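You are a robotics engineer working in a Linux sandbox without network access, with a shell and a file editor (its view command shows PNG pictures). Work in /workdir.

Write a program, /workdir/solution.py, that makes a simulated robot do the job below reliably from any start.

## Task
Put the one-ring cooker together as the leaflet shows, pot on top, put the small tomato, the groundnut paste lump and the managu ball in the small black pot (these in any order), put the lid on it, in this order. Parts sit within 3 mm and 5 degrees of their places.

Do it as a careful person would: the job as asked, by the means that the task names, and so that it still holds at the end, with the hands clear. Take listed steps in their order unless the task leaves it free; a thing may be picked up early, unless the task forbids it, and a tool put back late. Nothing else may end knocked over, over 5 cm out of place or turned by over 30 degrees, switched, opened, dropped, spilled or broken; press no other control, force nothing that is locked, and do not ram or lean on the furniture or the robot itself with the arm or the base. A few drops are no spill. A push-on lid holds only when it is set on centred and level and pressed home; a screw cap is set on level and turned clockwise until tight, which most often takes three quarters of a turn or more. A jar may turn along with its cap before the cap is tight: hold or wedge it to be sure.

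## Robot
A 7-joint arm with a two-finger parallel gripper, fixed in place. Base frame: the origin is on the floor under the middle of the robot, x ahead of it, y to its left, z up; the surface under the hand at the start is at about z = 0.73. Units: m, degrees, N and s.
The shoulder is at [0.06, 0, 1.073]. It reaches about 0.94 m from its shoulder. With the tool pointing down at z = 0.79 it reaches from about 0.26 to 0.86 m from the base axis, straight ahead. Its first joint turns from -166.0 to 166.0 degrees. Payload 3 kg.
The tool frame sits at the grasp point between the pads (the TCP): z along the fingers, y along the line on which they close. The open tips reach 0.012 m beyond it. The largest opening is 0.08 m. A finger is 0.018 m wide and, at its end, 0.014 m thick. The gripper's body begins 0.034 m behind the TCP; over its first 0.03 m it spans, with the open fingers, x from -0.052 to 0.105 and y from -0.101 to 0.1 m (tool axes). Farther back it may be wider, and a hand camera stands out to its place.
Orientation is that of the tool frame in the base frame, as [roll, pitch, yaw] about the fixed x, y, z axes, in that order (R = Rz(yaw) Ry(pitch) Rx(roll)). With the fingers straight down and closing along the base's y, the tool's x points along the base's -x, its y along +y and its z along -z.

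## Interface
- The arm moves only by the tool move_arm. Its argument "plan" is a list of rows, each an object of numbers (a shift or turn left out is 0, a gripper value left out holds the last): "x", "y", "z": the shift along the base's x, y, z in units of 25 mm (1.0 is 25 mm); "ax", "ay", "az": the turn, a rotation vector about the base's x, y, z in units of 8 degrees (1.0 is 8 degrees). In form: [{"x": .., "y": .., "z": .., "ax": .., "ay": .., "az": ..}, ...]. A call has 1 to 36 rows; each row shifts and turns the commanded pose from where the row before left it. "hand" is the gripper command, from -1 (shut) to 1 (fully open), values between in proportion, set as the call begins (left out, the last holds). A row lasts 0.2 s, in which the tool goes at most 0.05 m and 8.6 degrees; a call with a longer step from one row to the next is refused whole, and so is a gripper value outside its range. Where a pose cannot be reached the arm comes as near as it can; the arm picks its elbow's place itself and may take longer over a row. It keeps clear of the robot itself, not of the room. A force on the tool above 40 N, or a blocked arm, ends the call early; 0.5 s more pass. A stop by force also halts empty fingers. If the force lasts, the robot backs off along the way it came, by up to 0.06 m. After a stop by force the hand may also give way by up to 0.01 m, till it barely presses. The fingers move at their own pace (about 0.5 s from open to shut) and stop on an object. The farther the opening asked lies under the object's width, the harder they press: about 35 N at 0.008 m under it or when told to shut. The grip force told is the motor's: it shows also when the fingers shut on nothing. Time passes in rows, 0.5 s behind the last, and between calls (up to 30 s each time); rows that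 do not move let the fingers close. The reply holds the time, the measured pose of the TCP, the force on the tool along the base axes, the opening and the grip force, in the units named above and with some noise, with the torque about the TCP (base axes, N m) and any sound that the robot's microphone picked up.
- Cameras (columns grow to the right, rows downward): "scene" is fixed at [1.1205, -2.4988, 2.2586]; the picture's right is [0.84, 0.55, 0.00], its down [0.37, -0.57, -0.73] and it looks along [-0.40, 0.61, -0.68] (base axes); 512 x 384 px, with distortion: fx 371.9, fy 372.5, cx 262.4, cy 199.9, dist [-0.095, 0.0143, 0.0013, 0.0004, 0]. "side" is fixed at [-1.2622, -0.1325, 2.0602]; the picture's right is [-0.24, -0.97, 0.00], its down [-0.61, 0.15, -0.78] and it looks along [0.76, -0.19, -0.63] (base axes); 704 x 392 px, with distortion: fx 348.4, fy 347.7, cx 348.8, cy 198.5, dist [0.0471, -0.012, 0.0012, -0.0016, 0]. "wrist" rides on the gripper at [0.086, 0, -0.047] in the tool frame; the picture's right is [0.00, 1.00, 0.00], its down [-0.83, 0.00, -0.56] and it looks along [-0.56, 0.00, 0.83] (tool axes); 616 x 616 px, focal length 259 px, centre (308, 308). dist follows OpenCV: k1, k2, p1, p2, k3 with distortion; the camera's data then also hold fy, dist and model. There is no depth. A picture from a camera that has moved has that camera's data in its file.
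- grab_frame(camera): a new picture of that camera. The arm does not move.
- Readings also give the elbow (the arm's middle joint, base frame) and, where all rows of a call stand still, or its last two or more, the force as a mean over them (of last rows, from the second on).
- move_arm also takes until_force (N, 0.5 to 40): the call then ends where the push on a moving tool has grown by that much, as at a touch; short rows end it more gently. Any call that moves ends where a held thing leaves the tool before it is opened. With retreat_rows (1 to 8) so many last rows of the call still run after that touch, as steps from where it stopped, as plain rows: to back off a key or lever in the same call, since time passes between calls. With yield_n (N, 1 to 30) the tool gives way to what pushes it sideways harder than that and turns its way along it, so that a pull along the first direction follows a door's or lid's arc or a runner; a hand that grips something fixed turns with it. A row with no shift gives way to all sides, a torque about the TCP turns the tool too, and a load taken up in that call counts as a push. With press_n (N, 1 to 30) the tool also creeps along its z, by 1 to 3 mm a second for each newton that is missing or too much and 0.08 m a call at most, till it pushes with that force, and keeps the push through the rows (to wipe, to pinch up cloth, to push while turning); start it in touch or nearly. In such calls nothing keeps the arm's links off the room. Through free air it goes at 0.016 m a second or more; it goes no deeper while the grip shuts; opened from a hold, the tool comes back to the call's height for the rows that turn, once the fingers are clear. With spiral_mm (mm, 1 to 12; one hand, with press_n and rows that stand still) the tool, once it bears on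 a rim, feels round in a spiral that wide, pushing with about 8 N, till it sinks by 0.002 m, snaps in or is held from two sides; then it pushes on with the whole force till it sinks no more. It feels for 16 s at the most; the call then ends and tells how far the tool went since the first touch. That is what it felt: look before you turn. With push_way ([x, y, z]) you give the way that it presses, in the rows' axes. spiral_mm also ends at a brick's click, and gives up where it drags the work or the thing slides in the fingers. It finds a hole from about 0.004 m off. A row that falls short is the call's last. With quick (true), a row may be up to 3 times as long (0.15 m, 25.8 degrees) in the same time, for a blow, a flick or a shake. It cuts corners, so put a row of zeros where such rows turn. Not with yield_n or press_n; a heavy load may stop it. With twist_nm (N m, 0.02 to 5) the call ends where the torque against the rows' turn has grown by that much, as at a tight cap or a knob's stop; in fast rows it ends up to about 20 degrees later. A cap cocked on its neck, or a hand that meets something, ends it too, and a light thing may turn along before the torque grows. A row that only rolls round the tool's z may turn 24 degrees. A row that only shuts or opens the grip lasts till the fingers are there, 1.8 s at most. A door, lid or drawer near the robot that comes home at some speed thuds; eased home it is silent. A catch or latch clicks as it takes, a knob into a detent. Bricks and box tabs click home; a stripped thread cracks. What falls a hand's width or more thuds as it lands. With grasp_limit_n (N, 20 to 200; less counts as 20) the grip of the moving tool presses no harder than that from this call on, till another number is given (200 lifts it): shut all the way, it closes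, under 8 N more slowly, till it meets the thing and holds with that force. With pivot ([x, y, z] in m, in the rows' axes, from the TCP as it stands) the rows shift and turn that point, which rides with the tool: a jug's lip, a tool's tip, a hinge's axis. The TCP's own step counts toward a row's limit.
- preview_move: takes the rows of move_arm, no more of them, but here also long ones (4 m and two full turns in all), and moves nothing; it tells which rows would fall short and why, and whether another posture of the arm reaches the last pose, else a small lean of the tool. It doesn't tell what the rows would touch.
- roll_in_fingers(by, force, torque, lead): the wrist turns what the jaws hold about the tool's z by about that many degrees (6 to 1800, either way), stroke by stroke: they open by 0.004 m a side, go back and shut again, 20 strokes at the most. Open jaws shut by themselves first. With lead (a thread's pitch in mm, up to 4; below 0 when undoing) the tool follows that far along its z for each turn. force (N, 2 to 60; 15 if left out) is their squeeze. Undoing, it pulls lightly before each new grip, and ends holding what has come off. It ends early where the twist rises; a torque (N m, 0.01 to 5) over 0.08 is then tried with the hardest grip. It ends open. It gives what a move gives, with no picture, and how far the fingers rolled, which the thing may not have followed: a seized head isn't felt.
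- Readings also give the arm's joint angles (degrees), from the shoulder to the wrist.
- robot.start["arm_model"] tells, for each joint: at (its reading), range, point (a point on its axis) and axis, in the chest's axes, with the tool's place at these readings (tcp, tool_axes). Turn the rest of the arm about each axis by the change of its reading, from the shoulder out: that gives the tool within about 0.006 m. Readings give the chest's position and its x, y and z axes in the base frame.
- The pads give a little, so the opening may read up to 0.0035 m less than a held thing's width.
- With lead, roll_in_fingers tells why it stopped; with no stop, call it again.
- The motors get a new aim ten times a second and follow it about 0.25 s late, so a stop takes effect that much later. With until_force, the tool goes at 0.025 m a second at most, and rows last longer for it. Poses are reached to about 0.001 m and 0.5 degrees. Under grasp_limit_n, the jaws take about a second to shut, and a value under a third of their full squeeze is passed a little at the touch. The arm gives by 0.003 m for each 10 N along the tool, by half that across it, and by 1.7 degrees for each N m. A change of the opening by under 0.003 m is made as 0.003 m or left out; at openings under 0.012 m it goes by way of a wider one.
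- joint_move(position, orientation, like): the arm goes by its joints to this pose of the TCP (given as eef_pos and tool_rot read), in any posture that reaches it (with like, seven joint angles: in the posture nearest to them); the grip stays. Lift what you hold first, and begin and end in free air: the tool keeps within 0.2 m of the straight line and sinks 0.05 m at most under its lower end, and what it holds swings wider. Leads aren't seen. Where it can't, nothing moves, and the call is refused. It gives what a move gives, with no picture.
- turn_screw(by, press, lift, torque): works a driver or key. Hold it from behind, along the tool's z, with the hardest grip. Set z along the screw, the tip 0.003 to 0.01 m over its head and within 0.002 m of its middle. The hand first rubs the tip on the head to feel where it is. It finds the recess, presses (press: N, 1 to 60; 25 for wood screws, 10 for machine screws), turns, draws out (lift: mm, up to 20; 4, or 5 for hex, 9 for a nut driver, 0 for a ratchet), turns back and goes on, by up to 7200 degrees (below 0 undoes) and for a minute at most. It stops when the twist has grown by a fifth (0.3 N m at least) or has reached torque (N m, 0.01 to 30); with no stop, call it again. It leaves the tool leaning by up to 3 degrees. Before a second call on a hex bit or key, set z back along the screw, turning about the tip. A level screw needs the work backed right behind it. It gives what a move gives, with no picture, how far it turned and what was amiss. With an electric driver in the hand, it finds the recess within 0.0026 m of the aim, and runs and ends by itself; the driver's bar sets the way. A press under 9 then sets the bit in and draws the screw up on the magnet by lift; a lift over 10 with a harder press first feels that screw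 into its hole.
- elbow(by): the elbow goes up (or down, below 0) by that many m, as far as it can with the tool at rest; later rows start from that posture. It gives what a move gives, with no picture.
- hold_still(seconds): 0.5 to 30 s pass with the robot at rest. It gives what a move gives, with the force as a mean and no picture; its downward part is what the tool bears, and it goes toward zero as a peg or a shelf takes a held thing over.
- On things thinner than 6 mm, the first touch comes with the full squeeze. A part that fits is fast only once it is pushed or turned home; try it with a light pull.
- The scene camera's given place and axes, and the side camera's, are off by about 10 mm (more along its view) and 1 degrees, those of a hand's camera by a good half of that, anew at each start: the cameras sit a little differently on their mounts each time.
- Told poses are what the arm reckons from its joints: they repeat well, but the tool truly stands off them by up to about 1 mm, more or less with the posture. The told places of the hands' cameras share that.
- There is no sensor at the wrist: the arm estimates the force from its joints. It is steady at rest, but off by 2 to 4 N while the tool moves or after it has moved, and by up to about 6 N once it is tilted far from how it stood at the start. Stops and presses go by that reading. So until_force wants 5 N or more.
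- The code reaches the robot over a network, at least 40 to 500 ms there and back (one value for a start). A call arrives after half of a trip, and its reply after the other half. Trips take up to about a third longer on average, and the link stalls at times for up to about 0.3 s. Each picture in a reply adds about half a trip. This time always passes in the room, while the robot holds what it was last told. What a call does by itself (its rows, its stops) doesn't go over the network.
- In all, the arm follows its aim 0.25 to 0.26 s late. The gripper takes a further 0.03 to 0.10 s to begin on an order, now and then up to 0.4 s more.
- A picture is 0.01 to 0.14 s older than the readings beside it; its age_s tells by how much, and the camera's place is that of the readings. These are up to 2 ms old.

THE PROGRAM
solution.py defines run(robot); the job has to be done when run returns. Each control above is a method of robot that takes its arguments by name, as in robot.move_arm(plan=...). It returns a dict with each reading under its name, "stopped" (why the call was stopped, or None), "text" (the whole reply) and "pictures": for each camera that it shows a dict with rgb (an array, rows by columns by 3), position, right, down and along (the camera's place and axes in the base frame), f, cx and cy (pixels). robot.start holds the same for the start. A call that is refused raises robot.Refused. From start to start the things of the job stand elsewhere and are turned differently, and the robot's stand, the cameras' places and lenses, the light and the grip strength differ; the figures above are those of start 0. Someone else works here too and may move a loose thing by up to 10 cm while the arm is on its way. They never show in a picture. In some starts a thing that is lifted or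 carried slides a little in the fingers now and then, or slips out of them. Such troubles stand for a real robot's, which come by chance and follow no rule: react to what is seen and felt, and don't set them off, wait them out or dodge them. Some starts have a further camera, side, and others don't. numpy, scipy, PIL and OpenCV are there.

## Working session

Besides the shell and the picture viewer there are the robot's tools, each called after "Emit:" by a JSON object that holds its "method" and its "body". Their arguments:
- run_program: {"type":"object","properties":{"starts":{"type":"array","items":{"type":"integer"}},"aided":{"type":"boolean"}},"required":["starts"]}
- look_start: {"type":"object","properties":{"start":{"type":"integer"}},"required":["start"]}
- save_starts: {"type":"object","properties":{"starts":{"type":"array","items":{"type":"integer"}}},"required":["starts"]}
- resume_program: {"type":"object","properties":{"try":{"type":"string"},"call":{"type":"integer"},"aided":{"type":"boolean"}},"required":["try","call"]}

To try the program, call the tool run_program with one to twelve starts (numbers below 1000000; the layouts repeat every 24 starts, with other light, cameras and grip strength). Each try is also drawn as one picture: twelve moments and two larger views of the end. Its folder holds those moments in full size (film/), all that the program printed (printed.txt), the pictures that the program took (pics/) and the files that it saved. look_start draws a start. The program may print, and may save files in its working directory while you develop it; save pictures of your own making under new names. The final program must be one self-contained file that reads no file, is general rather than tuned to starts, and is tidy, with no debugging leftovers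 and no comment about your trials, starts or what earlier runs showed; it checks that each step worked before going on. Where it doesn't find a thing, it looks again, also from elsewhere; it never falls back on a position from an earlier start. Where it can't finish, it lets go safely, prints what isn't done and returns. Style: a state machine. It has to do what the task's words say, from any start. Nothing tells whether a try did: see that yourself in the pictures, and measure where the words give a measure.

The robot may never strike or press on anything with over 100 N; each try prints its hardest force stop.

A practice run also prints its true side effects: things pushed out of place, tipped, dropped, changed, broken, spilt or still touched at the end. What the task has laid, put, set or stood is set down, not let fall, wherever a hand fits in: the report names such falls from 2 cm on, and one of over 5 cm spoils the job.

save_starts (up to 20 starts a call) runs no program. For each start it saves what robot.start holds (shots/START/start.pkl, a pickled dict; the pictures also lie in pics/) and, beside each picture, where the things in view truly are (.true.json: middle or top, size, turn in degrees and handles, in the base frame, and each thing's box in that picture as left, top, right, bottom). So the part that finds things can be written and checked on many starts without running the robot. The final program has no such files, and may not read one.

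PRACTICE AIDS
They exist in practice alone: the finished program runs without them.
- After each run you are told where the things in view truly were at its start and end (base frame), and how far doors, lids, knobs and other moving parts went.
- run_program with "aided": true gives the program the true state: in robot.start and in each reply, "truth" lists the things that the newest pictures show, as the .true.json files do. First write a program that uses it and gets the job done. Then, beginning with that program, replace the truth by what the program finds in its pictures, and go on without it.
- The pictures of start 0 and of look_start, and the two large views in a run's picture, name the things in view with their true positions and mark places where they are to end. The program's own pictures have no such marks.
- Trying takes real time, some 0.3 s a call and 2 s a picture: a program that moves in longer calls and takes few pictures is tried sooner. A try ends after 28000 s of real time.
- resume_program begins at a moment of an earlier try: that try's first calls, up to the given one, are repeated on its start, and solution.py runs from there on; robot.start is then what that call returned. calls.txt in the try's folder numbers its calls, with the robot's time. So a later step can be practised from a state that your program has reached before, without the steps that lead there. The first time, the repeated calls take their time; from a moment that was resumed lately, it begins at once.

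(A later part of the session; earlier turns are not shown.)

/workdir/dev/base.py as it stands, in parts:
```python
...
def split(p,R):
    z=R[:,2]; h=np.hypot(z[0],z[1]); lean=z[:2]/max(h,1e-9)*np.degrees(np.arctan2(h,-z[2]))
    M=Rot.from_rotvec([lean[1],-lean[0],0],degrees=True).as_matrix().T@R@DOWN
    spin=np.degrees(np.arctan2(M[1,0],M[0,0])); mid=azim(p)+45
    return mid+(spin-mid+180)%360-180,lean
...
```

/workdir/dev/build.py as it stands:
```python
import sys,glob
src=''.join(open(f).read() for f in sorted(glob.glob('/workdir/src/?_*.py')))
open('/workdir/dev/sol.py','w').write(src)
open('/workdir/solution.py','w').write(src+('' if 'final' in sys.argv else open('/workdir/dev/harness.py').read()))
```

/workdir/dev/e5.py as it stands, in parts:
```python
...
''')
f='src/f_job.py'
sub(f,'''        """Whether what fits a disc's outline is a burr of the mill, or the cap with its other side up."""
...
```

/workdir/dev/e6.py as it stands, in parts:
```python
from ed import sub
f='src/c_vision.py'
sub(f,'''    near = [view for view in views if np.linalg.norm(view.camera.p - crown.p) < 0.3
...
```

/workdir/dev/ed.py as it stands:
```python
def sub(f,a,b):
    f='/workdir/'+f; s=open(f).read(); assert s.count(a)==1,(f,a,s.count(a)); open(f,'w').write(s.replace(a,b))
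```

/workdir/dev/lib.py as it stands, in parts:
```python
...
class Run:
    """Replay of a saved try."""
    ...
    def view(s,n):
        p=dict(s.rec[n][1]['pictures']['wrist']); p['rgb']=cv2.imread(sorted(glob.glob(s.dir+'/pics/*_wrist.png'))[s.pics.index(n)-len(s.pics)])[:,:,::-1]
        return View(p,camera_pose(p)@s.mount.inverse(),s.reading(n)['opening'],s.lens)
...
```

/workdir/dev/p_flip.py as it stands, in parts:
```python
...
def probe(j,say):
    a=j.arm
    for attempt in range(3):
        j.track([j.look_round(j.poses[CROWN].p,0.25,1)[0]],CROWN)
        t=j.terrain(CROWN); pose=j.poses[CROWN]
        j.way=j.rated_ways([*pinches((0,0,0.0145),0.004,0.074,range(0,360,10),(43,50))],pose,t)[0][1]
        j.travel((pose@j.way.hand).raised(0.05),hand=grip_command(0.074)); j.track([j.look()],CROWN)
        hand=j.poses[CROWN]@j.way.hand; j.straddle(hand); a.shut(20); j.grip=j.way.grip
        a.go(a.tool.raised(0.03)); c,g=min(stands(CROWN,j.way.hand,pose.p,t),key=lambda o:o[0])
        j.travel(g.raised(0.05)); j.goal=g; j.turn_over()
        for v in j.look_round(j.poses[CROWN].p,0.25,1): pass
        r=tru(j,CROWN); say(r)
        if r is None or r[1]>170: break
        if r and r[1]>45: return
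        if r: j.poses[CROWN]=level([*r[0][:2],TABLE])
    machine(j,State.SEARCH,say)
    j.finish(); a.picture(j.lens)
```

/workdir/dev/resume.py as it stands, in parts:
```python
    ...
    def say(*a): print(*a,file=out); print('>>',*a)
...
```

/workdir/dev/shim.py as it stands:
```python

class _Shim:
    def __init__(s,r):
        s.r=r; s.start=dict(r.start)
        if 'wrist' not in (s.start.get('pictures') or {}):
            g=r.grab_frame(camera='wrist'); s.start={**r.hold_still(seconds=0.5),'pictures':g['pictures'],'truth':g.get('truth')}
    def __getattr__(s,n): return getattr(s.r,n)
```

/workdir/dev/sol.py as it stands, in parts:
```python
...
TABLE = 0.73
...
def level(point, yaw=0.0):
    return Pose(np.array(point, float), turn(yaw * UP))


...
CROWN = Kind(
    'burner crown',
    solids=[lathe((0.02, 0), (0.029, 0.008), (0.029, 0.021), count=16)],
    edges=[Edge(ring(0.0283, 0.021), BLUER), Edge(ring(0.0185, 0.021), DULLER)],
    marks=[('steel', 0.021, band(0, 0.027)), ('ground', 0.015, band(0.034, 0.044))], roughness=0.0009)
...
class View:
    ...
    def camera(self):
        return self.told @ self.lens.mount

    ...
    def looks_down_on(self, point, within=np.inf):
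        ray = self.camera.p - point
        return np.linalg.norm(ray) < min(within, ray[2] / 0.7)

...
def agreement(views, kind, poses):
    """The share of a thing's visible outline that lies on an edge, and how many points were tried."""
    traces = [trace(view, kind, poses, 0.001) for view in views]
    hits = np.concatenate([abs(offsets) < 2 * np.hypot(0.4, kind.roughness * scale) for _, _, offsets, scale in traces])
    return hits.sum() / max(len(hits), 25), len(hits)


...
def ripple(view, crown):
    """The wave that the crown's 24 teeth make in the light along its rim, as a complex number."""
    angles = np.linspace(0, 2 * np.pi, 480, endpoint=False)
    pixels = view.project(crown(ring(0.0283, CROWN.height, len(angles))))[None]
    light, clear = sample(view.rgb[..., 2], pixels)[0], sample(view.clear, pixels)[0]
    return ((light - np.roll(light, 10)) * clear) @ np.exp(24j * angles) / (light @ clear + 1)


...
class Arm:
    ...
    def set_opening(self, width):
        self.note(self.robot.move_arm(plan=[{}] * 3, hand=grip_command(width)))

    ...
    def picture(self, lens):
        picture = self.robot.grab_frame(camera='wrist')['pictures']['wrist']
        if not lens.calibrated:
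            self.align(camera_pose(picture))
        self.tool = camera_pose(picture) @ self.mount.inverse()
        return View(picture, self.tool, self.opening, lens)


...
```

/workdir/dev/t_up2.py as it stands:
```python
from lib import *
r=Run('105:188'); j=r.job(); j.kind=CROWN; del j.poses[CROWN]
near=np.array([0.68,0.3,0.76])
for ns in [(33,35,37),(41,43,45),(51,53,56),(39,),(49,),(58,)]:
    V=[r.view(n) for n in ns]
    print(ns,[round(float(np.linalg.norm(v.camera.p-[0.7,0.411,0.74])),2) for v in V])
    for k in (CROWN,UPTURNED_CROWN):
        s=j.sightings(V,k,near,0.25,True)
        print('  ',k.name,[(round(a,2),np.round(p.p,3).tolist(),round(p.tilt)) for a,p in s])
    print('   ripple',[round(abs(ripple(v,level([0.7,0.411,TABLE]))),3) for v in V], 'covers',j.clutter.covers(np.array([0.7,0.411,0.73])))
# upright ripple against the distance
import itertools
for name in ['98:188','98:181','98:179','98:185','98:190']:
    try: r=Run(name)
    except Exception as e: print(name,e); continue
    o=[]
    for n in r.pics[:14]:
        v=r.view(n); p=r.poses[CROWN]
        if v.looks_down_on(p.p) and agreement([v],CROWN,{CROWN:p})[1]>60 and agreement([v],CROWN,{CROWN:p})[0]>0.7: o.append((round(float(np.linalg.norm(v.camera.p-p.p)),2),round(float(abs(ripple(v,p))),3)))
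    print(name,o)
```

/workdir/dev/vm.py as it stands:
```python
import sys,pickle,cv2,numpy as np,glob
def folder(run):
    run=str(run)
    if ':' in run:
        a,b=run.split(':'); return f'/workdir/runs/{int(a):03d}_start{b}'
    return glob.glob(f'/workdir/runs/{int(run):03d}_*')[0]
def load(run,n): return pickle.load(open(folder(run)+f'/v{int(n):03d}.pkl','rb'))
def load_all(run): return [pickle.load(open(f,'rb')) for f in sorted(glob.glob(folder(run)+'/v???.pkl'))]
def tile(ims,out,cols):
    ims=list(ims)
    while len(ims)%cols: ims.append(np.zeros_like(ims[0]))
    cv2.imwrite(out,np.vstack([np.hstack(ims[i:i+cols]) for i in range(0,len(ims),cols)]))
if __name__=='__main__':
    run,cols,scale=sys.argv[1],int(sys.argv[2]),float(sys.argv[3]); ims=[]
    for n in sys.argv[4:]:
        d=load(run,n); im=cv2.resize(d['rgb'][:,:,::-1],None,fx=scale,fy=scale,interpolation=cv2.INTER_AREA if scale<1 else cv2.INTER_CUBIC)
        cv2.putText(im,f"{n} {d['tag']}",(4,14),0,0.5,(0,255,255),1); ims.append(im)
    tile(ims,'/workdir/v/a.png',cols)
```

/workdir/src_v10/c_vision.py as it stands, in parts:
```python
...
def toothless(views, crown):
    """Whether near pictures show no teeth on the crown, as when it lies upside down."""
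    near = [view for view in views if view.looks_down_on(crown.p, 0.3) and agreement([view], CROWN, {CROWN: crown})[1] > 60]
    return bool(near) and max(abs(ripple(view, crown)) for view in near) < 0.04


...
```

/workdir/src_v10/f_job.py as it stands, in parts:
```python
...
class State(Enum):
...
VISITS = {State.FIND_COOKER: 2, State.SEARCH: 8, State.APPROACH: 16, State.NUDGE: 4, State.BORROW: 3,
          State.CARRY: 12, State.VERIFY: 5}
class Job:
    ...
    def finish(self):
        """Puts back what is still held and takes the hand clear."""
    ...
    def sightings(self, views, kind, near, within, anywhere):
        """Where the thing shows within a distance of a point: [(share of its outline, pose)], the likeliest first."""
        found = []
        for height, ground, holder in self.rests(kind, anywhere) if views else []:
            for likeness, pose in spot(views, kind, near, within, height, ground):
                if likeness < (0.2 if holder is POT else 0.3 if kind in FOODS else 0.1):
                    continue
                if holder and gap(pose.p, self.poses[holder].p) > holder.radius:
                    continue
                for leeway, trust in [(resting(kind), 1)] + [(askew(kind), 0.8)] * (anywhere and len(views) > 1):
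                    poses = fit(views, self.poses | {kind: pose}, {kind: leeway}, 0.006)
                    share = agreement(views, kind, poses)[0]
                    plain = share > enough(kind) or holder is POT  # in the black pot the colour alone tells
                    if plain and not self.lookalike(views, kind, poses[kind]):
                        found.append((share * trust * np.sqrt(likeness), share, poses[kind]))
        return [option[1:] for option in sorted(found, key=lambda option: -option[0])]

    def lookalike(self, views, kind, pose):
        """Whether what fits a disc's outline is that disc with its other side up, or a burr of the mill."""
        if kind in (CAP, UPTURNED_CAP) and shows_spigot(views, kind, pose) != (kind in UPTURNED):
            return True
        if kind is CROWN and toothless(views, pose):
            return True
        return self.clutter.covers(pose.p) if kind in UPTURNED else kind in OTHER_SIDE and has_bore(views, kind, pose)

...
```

```bash
cd /workdir/dev && cat > t_up3.py <<'E'
from lib import *
import os
out=[]
for d in sorted(glob.glob('/workdir/runs/0[6-9]*_start*')):
    n,s=os.path.basename(d).split('_start')
    if int(n) not in (67,73,84,97,98): continue
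    try: r=Run(f'{int(n)}:{s}')
    except Exception as e: continue
    if CROWN not in r.poses: continue
    o=[]
    for n in r.pics[:10]:
        v=r.view(n); p=r.poses[CROWN]; a=agreement([v],CROWN,{CROWN:p})
        if v.looks_down_on(p.p) and a[1]>40 and a[0]>0.6: o.append((round(float(np.linalg.norm(v.camera.p-p.p)),2),a[1],round(float(abs(ripple(v,p))),3)))
    out+=o
    if o and min(x[2] for x in o)<0.12: print(d,o)
out=np.array(out)
for a,b in [(0,.3),(.3,.35),(.35,.4),(.4,.45),(.45,.5),(.5,.6)]:
    m=(out[:,0]>=a)&(out[:,0]<b)
    if m.any(): print(a,b,m.sum(),np.percentile(out[m,2],[0,5,50]),np.percentile(out[m,1],[0,5,50]))
E
python3 t_up3.py
```

```text
/workdir/runs/067_start132 [(0.62, 54, 0.04), (0.59, 50, 0.042), (0.61, 52, 0.032), (0.43, 78, 0.171), (0.45, 78, 0.129), (0.27, 198, 0.401), (0.21, 149, 0.325)]
/workdir/runs/067_start133 [(0.47, 78, 0.07), (0.45, 79, 0.068), (0.32, 157, 0.242), (0.22, 143, 0.249)]
/workdir/runs/067_start134 [(0.61, 48, 0.063), (0.62, 50, 0.044), (0.43, 76, 0.189), (0.47, 76, 0.182), (0.28, 181, 0.364), (0.22, 149, 0.308)]
/workdir/runs/067_start135 [(0.6, 48, 0.088), (0.61, 48, 0.085), (0.62, 51, 0.06), (0.45, 75, 0.245), (0.46, 75, 0.208), (0.28, 174, 0.415), (0.23, 154, 0.252)]
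/workdir/runs/067_start136 [(0.62, 46, 0.014), (0.43, 76, 0.1), (0.49, 76, 0.08), (0.28, 45, 0.31), (0.18, 127, 0.27)]
/workdir/runs/067_start137 [(0.42, 79, 0.124), (0.53, 78, 0.098)]
/workdir/runs/067_start138 [(0.59, 50, 0.009), (0.59, 50, 0.007), (0.61, 53, 0.013), (0.46, 76, 0.086), (0.45, 75, 0.072), (0.26, 174, 0.287), (0.17, 125, 0.292)]
/workdir/runs/067_start139 [(0.61, 46, 0.025), (0.62, 48, 0.035), (0.45, 76, 0.161), (0.46, 75, 0.118), (0.27, 185, 0.327), (0.21, 144, 0.318)]
/workdir/runs/067_start141 [(0.57, 56, 0.058), (0.56, 55, 0.038), (0.42, 77, 0.149), (0.48, 76, 0.115), (0.19, 133, 0.277)]
/workdir/runs/067_start142 [(0.62, 50, 0.019), (0.61, 48, 0.017), (0.62, 50, 0.014), (0.44, 76, 0.094), (0.46, 76, 0.082), (0.28, 192, 0.333), (0.22, 144, 0.231)]
/workdir/runs/067_start143 [(0.51, 65, 0.061), (0.55, 75, 0.072), (0.49, 62, 0.061), (0.56, 77, 0.082), (0.51, 71, 0.098), (0.37, 97, 0.158), (0.35, 109, 0.212), (0.19, 127, 0.283)]
/workdir/runs/073_start145 [(0.61, 46, 0.03), (0.62, 48, 0.03), (0.44, 76, 0.147), (0.47, 75, 0.126), (0.27, 187, 0.341), (0.21, 136, 0.27)]
/workdir/runs/073_start146 [(0.6, 48, 0.01), (0.61, 51, 0.018), (0.6, 50, 0.009), (0.42, 77, 0.085), (0.48, 76, 0.078), (0.19, 130, 0.259)]
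/workdir/runs/073_start147 [(0.63, 45, 0.077), (0.42, 78, 0.255), (0.5, 78, 0.227), (0.21, 141, 0.448)]
/workdir/runs/073_start148 [(0.57, 53, 0.083), (0.58, 55, 0.068), (0.44, 76, 0.232), (0.45, 77, 0.206), (0.26, 187, 0.349), (0.21, 149, 0.355)]
/workdir/runs/073_start149 [(0.52, 58, 0.079), (0.54, 59, 0.082), (0.54, 60, 0.068), (0.46, 74, 0.174), (0.29, 121, 0.462), (0.19, 132, 0.36)]
/workdir/runs/073_start151 [(0.62, 48, 0.04), (0.44, 78, 0.177), (0.46, 78, 0.145), (0.28, 191, 0.376), (0.22, 155, 0.324)]
/workdir/runs/073_start158 [(0.6, 49, 0.066), (0.61, 50, 0.063), (0.42, 78, 0.233), (0.46, 79, 0.211), (0.27, 136, 0.406), (0.21, 155, 0.36)]
/workdir/runs/073_start160 [(0.61, 46, 0.031), (0.42, 78, 0.176), (0.48, 76, 0.133), (0.18, 126, 0.247)]
/workdir/runs/073_start165 [(0.55, 53, 0.03), (0.57, 56, 0.029), (0.56, 54, 0.025), (0.43, 76, 0.108), (0.49, 65, 0.082), (0.2, 136, 0.168)]
/workdir/runs/084_start154 [(0.58, 48, 0.068), (0.59, 51, 0.087), (0.6, 51, 0.071), (0.42, 79, 0.266), (0.46, 78, 0.207), (0.27, 140, 0.408), (0.18, 127, 0.382)]
/workdir/runs/084_start155 [(0.61, 48, 0.008), (0.43, 78, 0.069), (0.45, 78, 0.061), (0.28, 186, 0.278), (0.21, 149, 0.212)]
/workdir/runs/084_start156 [(0.61, 48, 0.012), (0.62, 50, 0.012), (0.45, 74, 0.084), (0.47, 74, 0.077), (0.28, 182, 0.271), (0.23, 149, 0.232)]
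/workdir/runs/084_start159 [(0.62, 53, 0.099), (0.6, 50, 0.112), (0.61, 52, 0.102), (0.44, 76, 0.343), (0.45, 78, 0.235), (0.28, 185, 0.517), (0.21, 144, 0.415)]
/workdir/runs/084_start162 [(0.57, 49, 0.052), (0.58, 50, 0.064), (0.61, 54, 0.068), (0.45, 78, 0.237), (0.45, 78, 0.214), (0.26, 190, 0.419)]
/workdir/runs/084_start163 [(0.61, 46, 0.037), (0.62, 48, 0.051), (0.44, 76, 0.221), (0.46, 76, 0.185), (0.27, 197, 0.387), (0.22, 154, 0.168)]
/workdir/runs/084_start164 [(0.55, 53, 0.015), (0.57, 56, 0.016), (0.56, 55, 0.019), (0.43, 76, 0.079), (0.49, 76, 0.082), (0.2, 135, 0.162)]
/workdir/runs/084_start166 [(0.6, 49, 0.039), (0.62, 50, 0.04), (0.43, 78, 0.168), (0.46, 76, 0.148), (0.28, 195, 0.349), (0.21, 144, 0.314)]
/workdir/runs/097_start156 [(0.61, 48, 0.012), (0.62, 50, 0.013), (0.45, 74, 0.084), (0.47, 74, 0.074), (0.28, 182, 0.268), (0.23, 149, 0.232)]
/workdir/runs/097_start166 [(0.6, 49, 0.038), (0.62, 50, 0.036), (0.43, 78, 0.171), (0.46, 76, 0.135), (0.28, 199, 0.36), (0.21, 144, 0.303)]
/workdir/runs/097_start169 [(0.6, 47, 0.068), (0.61, 48, 0.076), (0.62, 50, 0.071), (0.42, 79, 0.22), (0.45, 79, 0.204), (0.28, 158, 0.426), (0.17, 127, 0.371)]
/workdir/runs/097_start170 [(0.6, 50, 0.039), (0.61, 51, 0.046), (0.6, 50, 0.034), (0.41, 79, 0.179), (0.48, 78, 0.161), (0.18, 130, 0.248)]
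/workdir/runs/097_start172 [(0.57, 54, 0.033), (0.56, 53, 0.033), (0.58, 55, 0.032), (0.43, 78, 0.134), (0.45, 78, 0.114), (0.26, 193, 0.347), (0.21, 151, 0.314)]
/workdir/runs/097_start173 [(0.55, 68, 0.075), (0.52, 61, 0.08), (0.52, 61, 0.064), (0.45, 76, 0.177), (0.48, 50, 0.156), (0.27, 132, 0.4), (0.19, 135, 0.343)]
/workdir/runs/097_start175 [(0.64, 48, 0.054), (0.63, 46, 0.055), (0.45, 76, 0.211), (0.46, 75, 0.195), (0.29, 178, 0.406), (0.49, 58, 0.108)]
/workdir/runs/097_start176 [(0.42, 76, 0.074), (0.54, 74, 0.064), (0.18, 122, 0.182)]
/workdir/runs/097_start178 [(0.59, 48, 0.045), (0.6, 50, 0.054), (0.61, 51, 0.046), (0.43, 76, 0.195), (0.47, 76, 0.17), (0.27, 179, 0.385), (0.17, 124, 0.306)]
/workdir/runs/098_start179 [(0.61, 45, 0.13), (0.62, 47, 0.111), (0.45, 75, 0.326), (0.46, 75, 0.262), (0.29, 170, 0.519), (0.23, 155, 0.401)]
/workdir/runs/098_start180 [(0.59, 50, 0.02), (0.61, 52, 0.017), (0.44, 78, 0.115), (0.44, 78, 0.083), (0.27, 193, 0.308), (0.21, 156, 0.276)]
/workdir/runs/098_start181 [(0.45, 81, 0.198), (0.43, 81, 0.161), (0.31, 169, 0.327), (0.49, 58, 0.062)]
/workdir/runs/098_start182 [(0.61, 48, 0.024), (0.62, 50, 0.02), (0.43, 77, 0.115), (0.46, 76, 0.109), (0.28, 180, 0.348), (0.22, 149, 0.238)]
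/workdir/runs/098_start183 [(0.59, 50, 0.079), (0.59, 50, 0.053), (0.61, 52, 0.05), (0.43, 78, 0.21), (0.45, 78, 0.166), (0.27, 189, 0.421)]
/workdir/runs/098_start187 [(0.62, 47, 0.01), (0.44, 76, 0.08), (0.46, 76, 0.068), (0.27, 196, 0.333), (0.22, 154, 0.246)]
/workdir/runs/098_start188 [(0.57, 55, 0.1), (0.56, 54, 0.107), (0.43, 75, 0.261), (0.49, 68, 0.226), (0.28, 47, 0.384), (0.18, 125, 0.256)]
/workdir/runs/098_start189 [(0.57, 55, 0.204), (0.57, 56, 0.167), (0.57, 54, 0.118), (0.43, 76, 0.382), (0.49, 51, 0.323), (0.19, 130, 0.211)]
/workdir/runs/098_start190 [(0.6, 49, 0.087), (0.61, 51, 0.085), (0.43, 78, 0.266), (0.45, 78, 0.224), (0.28, 187, 0.476), (0.21, 144, 0.406)]
0 0.3 90 [0.162   0.21145 0.338  ] [ 45.  122.9 149. ]
0.3 0.35 3 [0.242  0.2505 0.327 ] [157.  158.2 169. ]
0.35 0.4 4 [0.158  0.1661 0.24  ] [ 97.    97.15 103.5 ]
0.4 0.45 47 [0.069  0.0793 0.177 ] [75. 76. 78.]
0.45 0.5 65 [0.061 0.068 0.156] [50. 58. 76.]
0.5 0.6 56 [0.007   0.01575 0.079  ] [48.   49.75 55.5 ]
```

```bash
cd /workdir/dev && python3 - <<'E'
from ed import sub
sub('src/c_vision.py',"""    near = [view for view in views if view.looks_down_on(crown.p, 0.3) and agreement([view], CROWN, {CROWN: crown})[1] > 60]
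    return bool(near) and max(abs(ripple(view, crown)) for view in near) < 0.04""","""    near = [view for view in views
            if view.looks_down_on(crown.p, 0.42) and agreement([view], CROWN, {CROWN: crown})[1] > 60]
    return bool(near) and max(abs(ripple(view, crown)) for view in near) < 0.035""")
sub('src/f_job.py',"""                    if plain and not self.lookalike(views, kind, poses[kind]):""","""                    if plain and poses[kind].p[2] > TABLE - 0.005 and not self.lookalike(views, kind, poses[kind]):""")
E
python3 t_up2.py | head -24
cat > p_up.py <<'E'

def probe(j,say):
    state=State.SEARCH; n=len(j.done); j.poses[CROWN]=level([0.68,0.3,0.8]); j.arm.set_opening(0.08)
    while state is not State.END and len(j.done)==n:
        j.visits[state,j.kind]+=1
        if j.visits[state,j.kind]>VISITS.get(state,np.inf): state=State.FINISH
        state=getattr(j,state.name.lower())()
    say('done',len(j.done),{f'{s.name}:{k.name if k else ""}':n for (s,k),n in j.visits.items() if s in VISITS or s in(State.SEARCH,State.RECOVER,State.NUDGE)})
    j.finish(); j.arm.picture(j.lens)
E
python3 resume.py 98:188 0 p_up.py; sed -n 44,54p ../runs/105_start188/calls.txt
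```

```text
(33, 35, 37) [0.41, 0.44, 0.38]
   burner crown []
   upturned burner crown [(np.float64(0.98), [0.699, 0.411, 0.732], 6), (np.float64(0.77), [0.699, 0.412, 0.73], 0)]
   ripple [np.float64(0.005), np.float64(0.004), np.float64(0.005)] covers False
(41, 43, 45) [0.34, 0.35, 0.36]
   burner crown []
   upturned burner crown [(np.float64(0.8), [0.7, 0.411, 0.73], 0), (np.float64(0.99), [0.699, 0.411, 0.732], 5)]
   ripple [np.float64(0.004), np.float64(0.008), np.float64(0.005)] covers False
(51, 53, 56) [0.34, 0.35, 0.35]
   burner crown []
   upturned burner crown [(np.float64(0.9), [0.699, 0.412, 0.73], 0), (np.float64(1.0), [0.699, 0.411, 0.733], 5)]
   ripple [np.float64(0.007), np.float64(0.002), np.float64(0.003)] covers False
(39,) [0.17]
   burner crown []
   upturned burner crown [(np.float64(1.0), [0.699, 0.412, 0.73], 0)]
   ripple [np.float64(0.003)] covers False
(49,) [0.17]
   burner crown [(np.float64(0.61), [0.57, 0.509, 0.73], 0)]
   upturned burner crown [(np.float64(0.87), [0.699, 0.412, 0.73], 0)]
   ripple [np.float64(0.005)] covers False
(58,) [0.17]
   burner crown [(np.float64(0.69), [0.569, 0.507, 0.73], 0)]
   upturned burner crown [(np.float64(0.99), [0.699, 0.412, 0.73], 0)]
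   ripple [np.float64(0.004)] covers False
44 114.0 s move_arm
45 115.3 s move_arm
46 118.2 s move_arm
47 119.6 s move_arm
48 124.7 s move_arm
49 128.2 s move_arm
50 133.5 s move_arm
51 136.5 s move_arm
52 136.7 s grab_frame
53 137.3 s grab_frame
54 140.1 s move_arm
```

Emit:
{"method": "resume_program", "body": {"try": "105_start188", "call": 51, "aided": true}}

```text
start 188: the program ran to its end; ended at 213 s after 38 calls; force stops 0; side effects: none; picture: runs/106_start188/film.png
truly, at the start (base frame, m): burner crown middle [0.687, 0.291, 0.74], turned 147.0 degrees; little burner cap middle [0.793, 0.352, 0.737], turned 59.0 degrees; square pan support middle [0.463, 0.347, 0.753], turned 118.0 degrees; small black pot middle [0.553, -0.189, 0.769], turned -53.0 degrees; small tomato middle [0.542, 0.158, 0.757], turned 30.0 degrees; pot top [0.553, -0.189, 0.734], turned -53.0 degrees; groundnut paste lump middle [0.57, 0.001, 0.755], turned -80.0 degrees; managu ball middle [0.556, 0.081, 0.758], turned -80.0 degrees; steel pot lid middle [0.796, -0.149, 0.75], turned -94.0 degrees; prep board middle [0.556, 0.08, 0.734], turned -80.0 degrees
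truly, at the end (base frame, m): burner crown middle [0.75, 0.08, 0.802], turned 15.0 degrees; little burner cap middle [0.793, 0.352, 0.737], turned 59.0 degrees; square pan support middle [0.463, 0.347, 0.753], turned 118.0 degrees; small black pot middle [0.553, -0.189, 0.769], turned -53.0 degrees; small tomato middle [0.542, 0.158, 0.757], turned 30.0 degrees; pot top [0.553, -0.189, 0.734], turned -53.0 degrees; groundnut paste lump middle [0.57, 0.001, 0.755], turned -80.0 degrees; managu ball middle [0.556, 0.081, 0.758], turned -80.0 degrees; steel pot lid middle [0.796, -0.149, 0.75], turned -94.0 degrees; prep board middle [0.556, 0.08, 0.734], turned -80.0 degrees; one-ring cooker middle [0.748, 0.08, 0.769], turned -90.0 degrees
done 1 {'SEARCH:burner crown': 1, 'APPROACH:burner crown': 1, 'CARRY:burner crown': 1, 'VERIFY:burner crown': 1}
```

```bash
cd /workdir && head -14 runs/106_start188/log.txt | cut -c1-200
```

```text
  #1 142.6s n3 {'hand': 1.0} [0.6336, 0.3013, 0.9067] s-92 p-29.7 r0.8 w0.0799 g0.0 F[-0.2, -2.3, -1.6]   el-43 
  #2 146.1s n12  [0.5984, 0.3563, 0.9858] s-68 p0.2 r0.3 w0.0799 g0.1 F[-0.6, -3.2, -2.1]    
  #3 147.6s n0 {'by': 0.2} [0.5984, 0.3559, 0.9856] s-68 p0.1 r0.3 w0.0799 g0.1 F[-0.9, -2.1, -0.7]   el-9 
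  #4 PIC
  #5 152.0s n15  [0.605, 0.2349, 0.9859] s18 p-0.0 r0.0 w0.0799 g0.0 F[-0.9, 0.4, -1.1]    
  #6 PIC
  #7 156.3s n15  [0.7236, 0.2092, 0.9855] s99 p-0.1 r-0.2 w0.0799 g0.1 F[-2.2, -2.1, -0.9]    
  #8 PIC
   locate burner crown True [0.7509, 0.273, 0.73] y0.0 t0.0 0.99/243 c0.83 err[-1.1, 1.0, 0.5] dy-6.0 tt0
== search burner crown -> APPROACH cpu1.7
   plan ([21.705, 0.743, 0.751, 100.0, 22.0, -0.0], 0.0, None) cpu1.9
  #9 162.2s n10 {'hand': 0.85} [0.7506, 0.2742, 0.8522] s78 p21.7 r0.4 w0.074 g0.0 F[-1.3, -4.5, 2.0]    
  #10 PIC
   track burner crown True [0.7511, 0.2724, 0.73] y0.0 t0.0 0.99/140 c0.84 err[-0.9, 0.4, 0.5] dy-6.0 tt0
```

```bash
cd /workdir/dev && sed -i 's/j.goal=g; j.turn_over()/j.goal=g; j.turn_over(); j.grip=None; j.failed=[]; a.set_opening(0.08)/' p_flip.py && python3 resume.py 98:188 0 p_flip.py
```

```text
(no output)
```

Emit:
{"method": "resume_program", "body": {"try": "098_start188", "call": 20, "aided": true}}

```text
start 188: the program ran to its end; ended at 313 s after 112 calls; force stops 0; side effects: none; picture: runs/107_start188/film.png
truly, at the start (base frame, m): burner crown middle [0.687, 0.291, 0.74], turned 147.0 degrees; little burner cap middle [0.793, 0.352, 0.737], turned 59.0 degrees; square pan support middle [0.463, 0.347, 0.753], turned 118.0 degrees; small black pot middle [0.553, -0.189, 0.769], turned -53.0 degrees; small tomato middle [0.542, 0.158, 0.757], turned 30.0 degrees; pot top [0.553, -0.189, 0.734], turned -53.0 degrees; groundnut paste lump middle [0.57, 0.001, 0.755], turned -80.0 degrees; managu ball middle [0.556, 0.081, 0.758], turned -80.0 degrees; steel pot lid middle [0.796, -0.149, 0.75], turned -94.0 degrees; prep board middle [0.556, 0.08, 0.734], turned -80.0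 degrees
truly, at the end (base frame, m): burner crown middle [0.75, 0.081, 0.802], turned -75.0 degrees; little burner cap middle [0.793, 0.352, 0.737], turned 59.0 degrees; square pan support middle [0.463, 0.347, 0.753], turned 118.0 degrees; small black pot middle [0.553, -0.189, 0.769], turned -53.0 degrees; small tomato middle [0.542, 0.158, 0.757], turned 30.0 degrees; pot top [0.553, -0.189, 0.734], turned -53.0 degrees; groundnut paste lump middle [0.57, 0.001, 0.755], turned -80.0 degrees; managu ball middle [0.556, 0.081, 0.758], turned -80.0 degrees; steel pot lid middle [0.796, -0.149, 0.75], turned -94.0 degrees; prep board middle [0.556, 0.08, 0.734], turned -80.0 degrees; one-ring cooker middle [0.748, 0.08, 0.769], turned -90.0 degrees
([0.746, 0.316, 0.74], 0)
None
done 1 {'SEARCH:burner crown': 1, 'APPROACH:upturned burner crown': 1, 'CARRY:upturned burner crown': 1, 'SEARCH:upturned burner crown': 1, 'APPROACH:burner crown': 1, 'CARRY:burner crown': 1, 'VERIFY:burner crown': 1}
```

```bash
cd /workdir && grep -n "==\|locate\|>>\|STOP" runs/107_start188/log.txt | cut -c1-190 | tail -42
```

```text
15:  #13 93.5s n23 {'until_force': 5} [0.7054, 0.3175, 0.7639] s-26 p-30.0 r0.1 w0.0573 g16.7 F[-1.9, -2.1, -1.5] STOP stopped in row 16: the force on the tool changed by as much as was ask 
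23:== turn_over burner crown -> SEARCH cpu0.1
28:>> ([0.746, 0.316, 0.74], 0)
45:  #39 158.9s n23 {'until_force': 5} [0.7046, 0.3171, 0.7642] s-26 p-30.1 r-0.0 w0.0573 g16.5 F[0.0, -2.5, 2.3] STOP stopped in row 15: the force on the tool changed by as much as was ask 
53:== turn_over burner crown -> SEARCH cpu0.1
58:>> None
66:   locate burner crown False
67:   locate upturned burner crown True [0.6645, 0.3208, 0.73] y-0.0 t0.0 0.84/161 c0.87 
68:== search upturned burner crown -> APPROACH cpu1.6
72:   locate upturned burner crown False
77:== approach upturned burner crown -> GRASP cpu1.5
82:== grasp upturned burner crown -> CARRY cpu0.0
86:== carry upturned burner crown -> TURN_OVER cpu0.6
88:  #70 227.7s n23 {'until_force': 5} [0.6648, 0.3516, 0.767] s70 p-30.2 r-0.2 w0.0573 g16.8 F[-0.5, -2.6, -0.2] STOP stopped in row 15: the force on the tool changed by as much as was ask 
96:== turn_over upturned burner crown -> SEARCH cpu0.1
104:   locate burner crown True [0.6718, 0.3194, 0.73] y-0.0 t0.0 0.97/255 c0.86 err[-1.2, 0.4, 0.5] dy-4.0 tt0
105:== search burner crown -> APPROACH cpu1.5
113:== approach burner crown -> GRASP cpu2.9
118:== grasp burner crown -> CARRY cpu0.0
121:== carry burner crown -> LINE_UP cpu0.2
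129:== line_up burner crown -> SET_DOWN cpu0.7
132:  #100 295.5s n23 {'until_force': 5} [0.7488, 0.0811, 0.8119] s-12 p-0.3 r0.3 w0.0566 g27.3 F[1.0, -2.2, 1.0] STOP stopped in row 15: the force on the tool changed by as much as was ask 
136:== set_down burner crown -> VERIFY cpu0.0
144:== verify burner crown -> CHOOSE cpu1.0
145:>> done 1 {'SEARCH:burner crown': 1, 'APPROACH:upturned burner crown': 1, 'CARRY:upturned burner crown': 1, 'SEARCH:upturned burner crown': 1, 'APPROACH:burner crown': 1, 'CARRY:burner c
148:== finish burner crown -> END cpu0.0
```

```bash
cd /workdir && rm -rf src_v10 && cp -r src src_v10 && python3 dev/build.py
```

```text
(no output)
```

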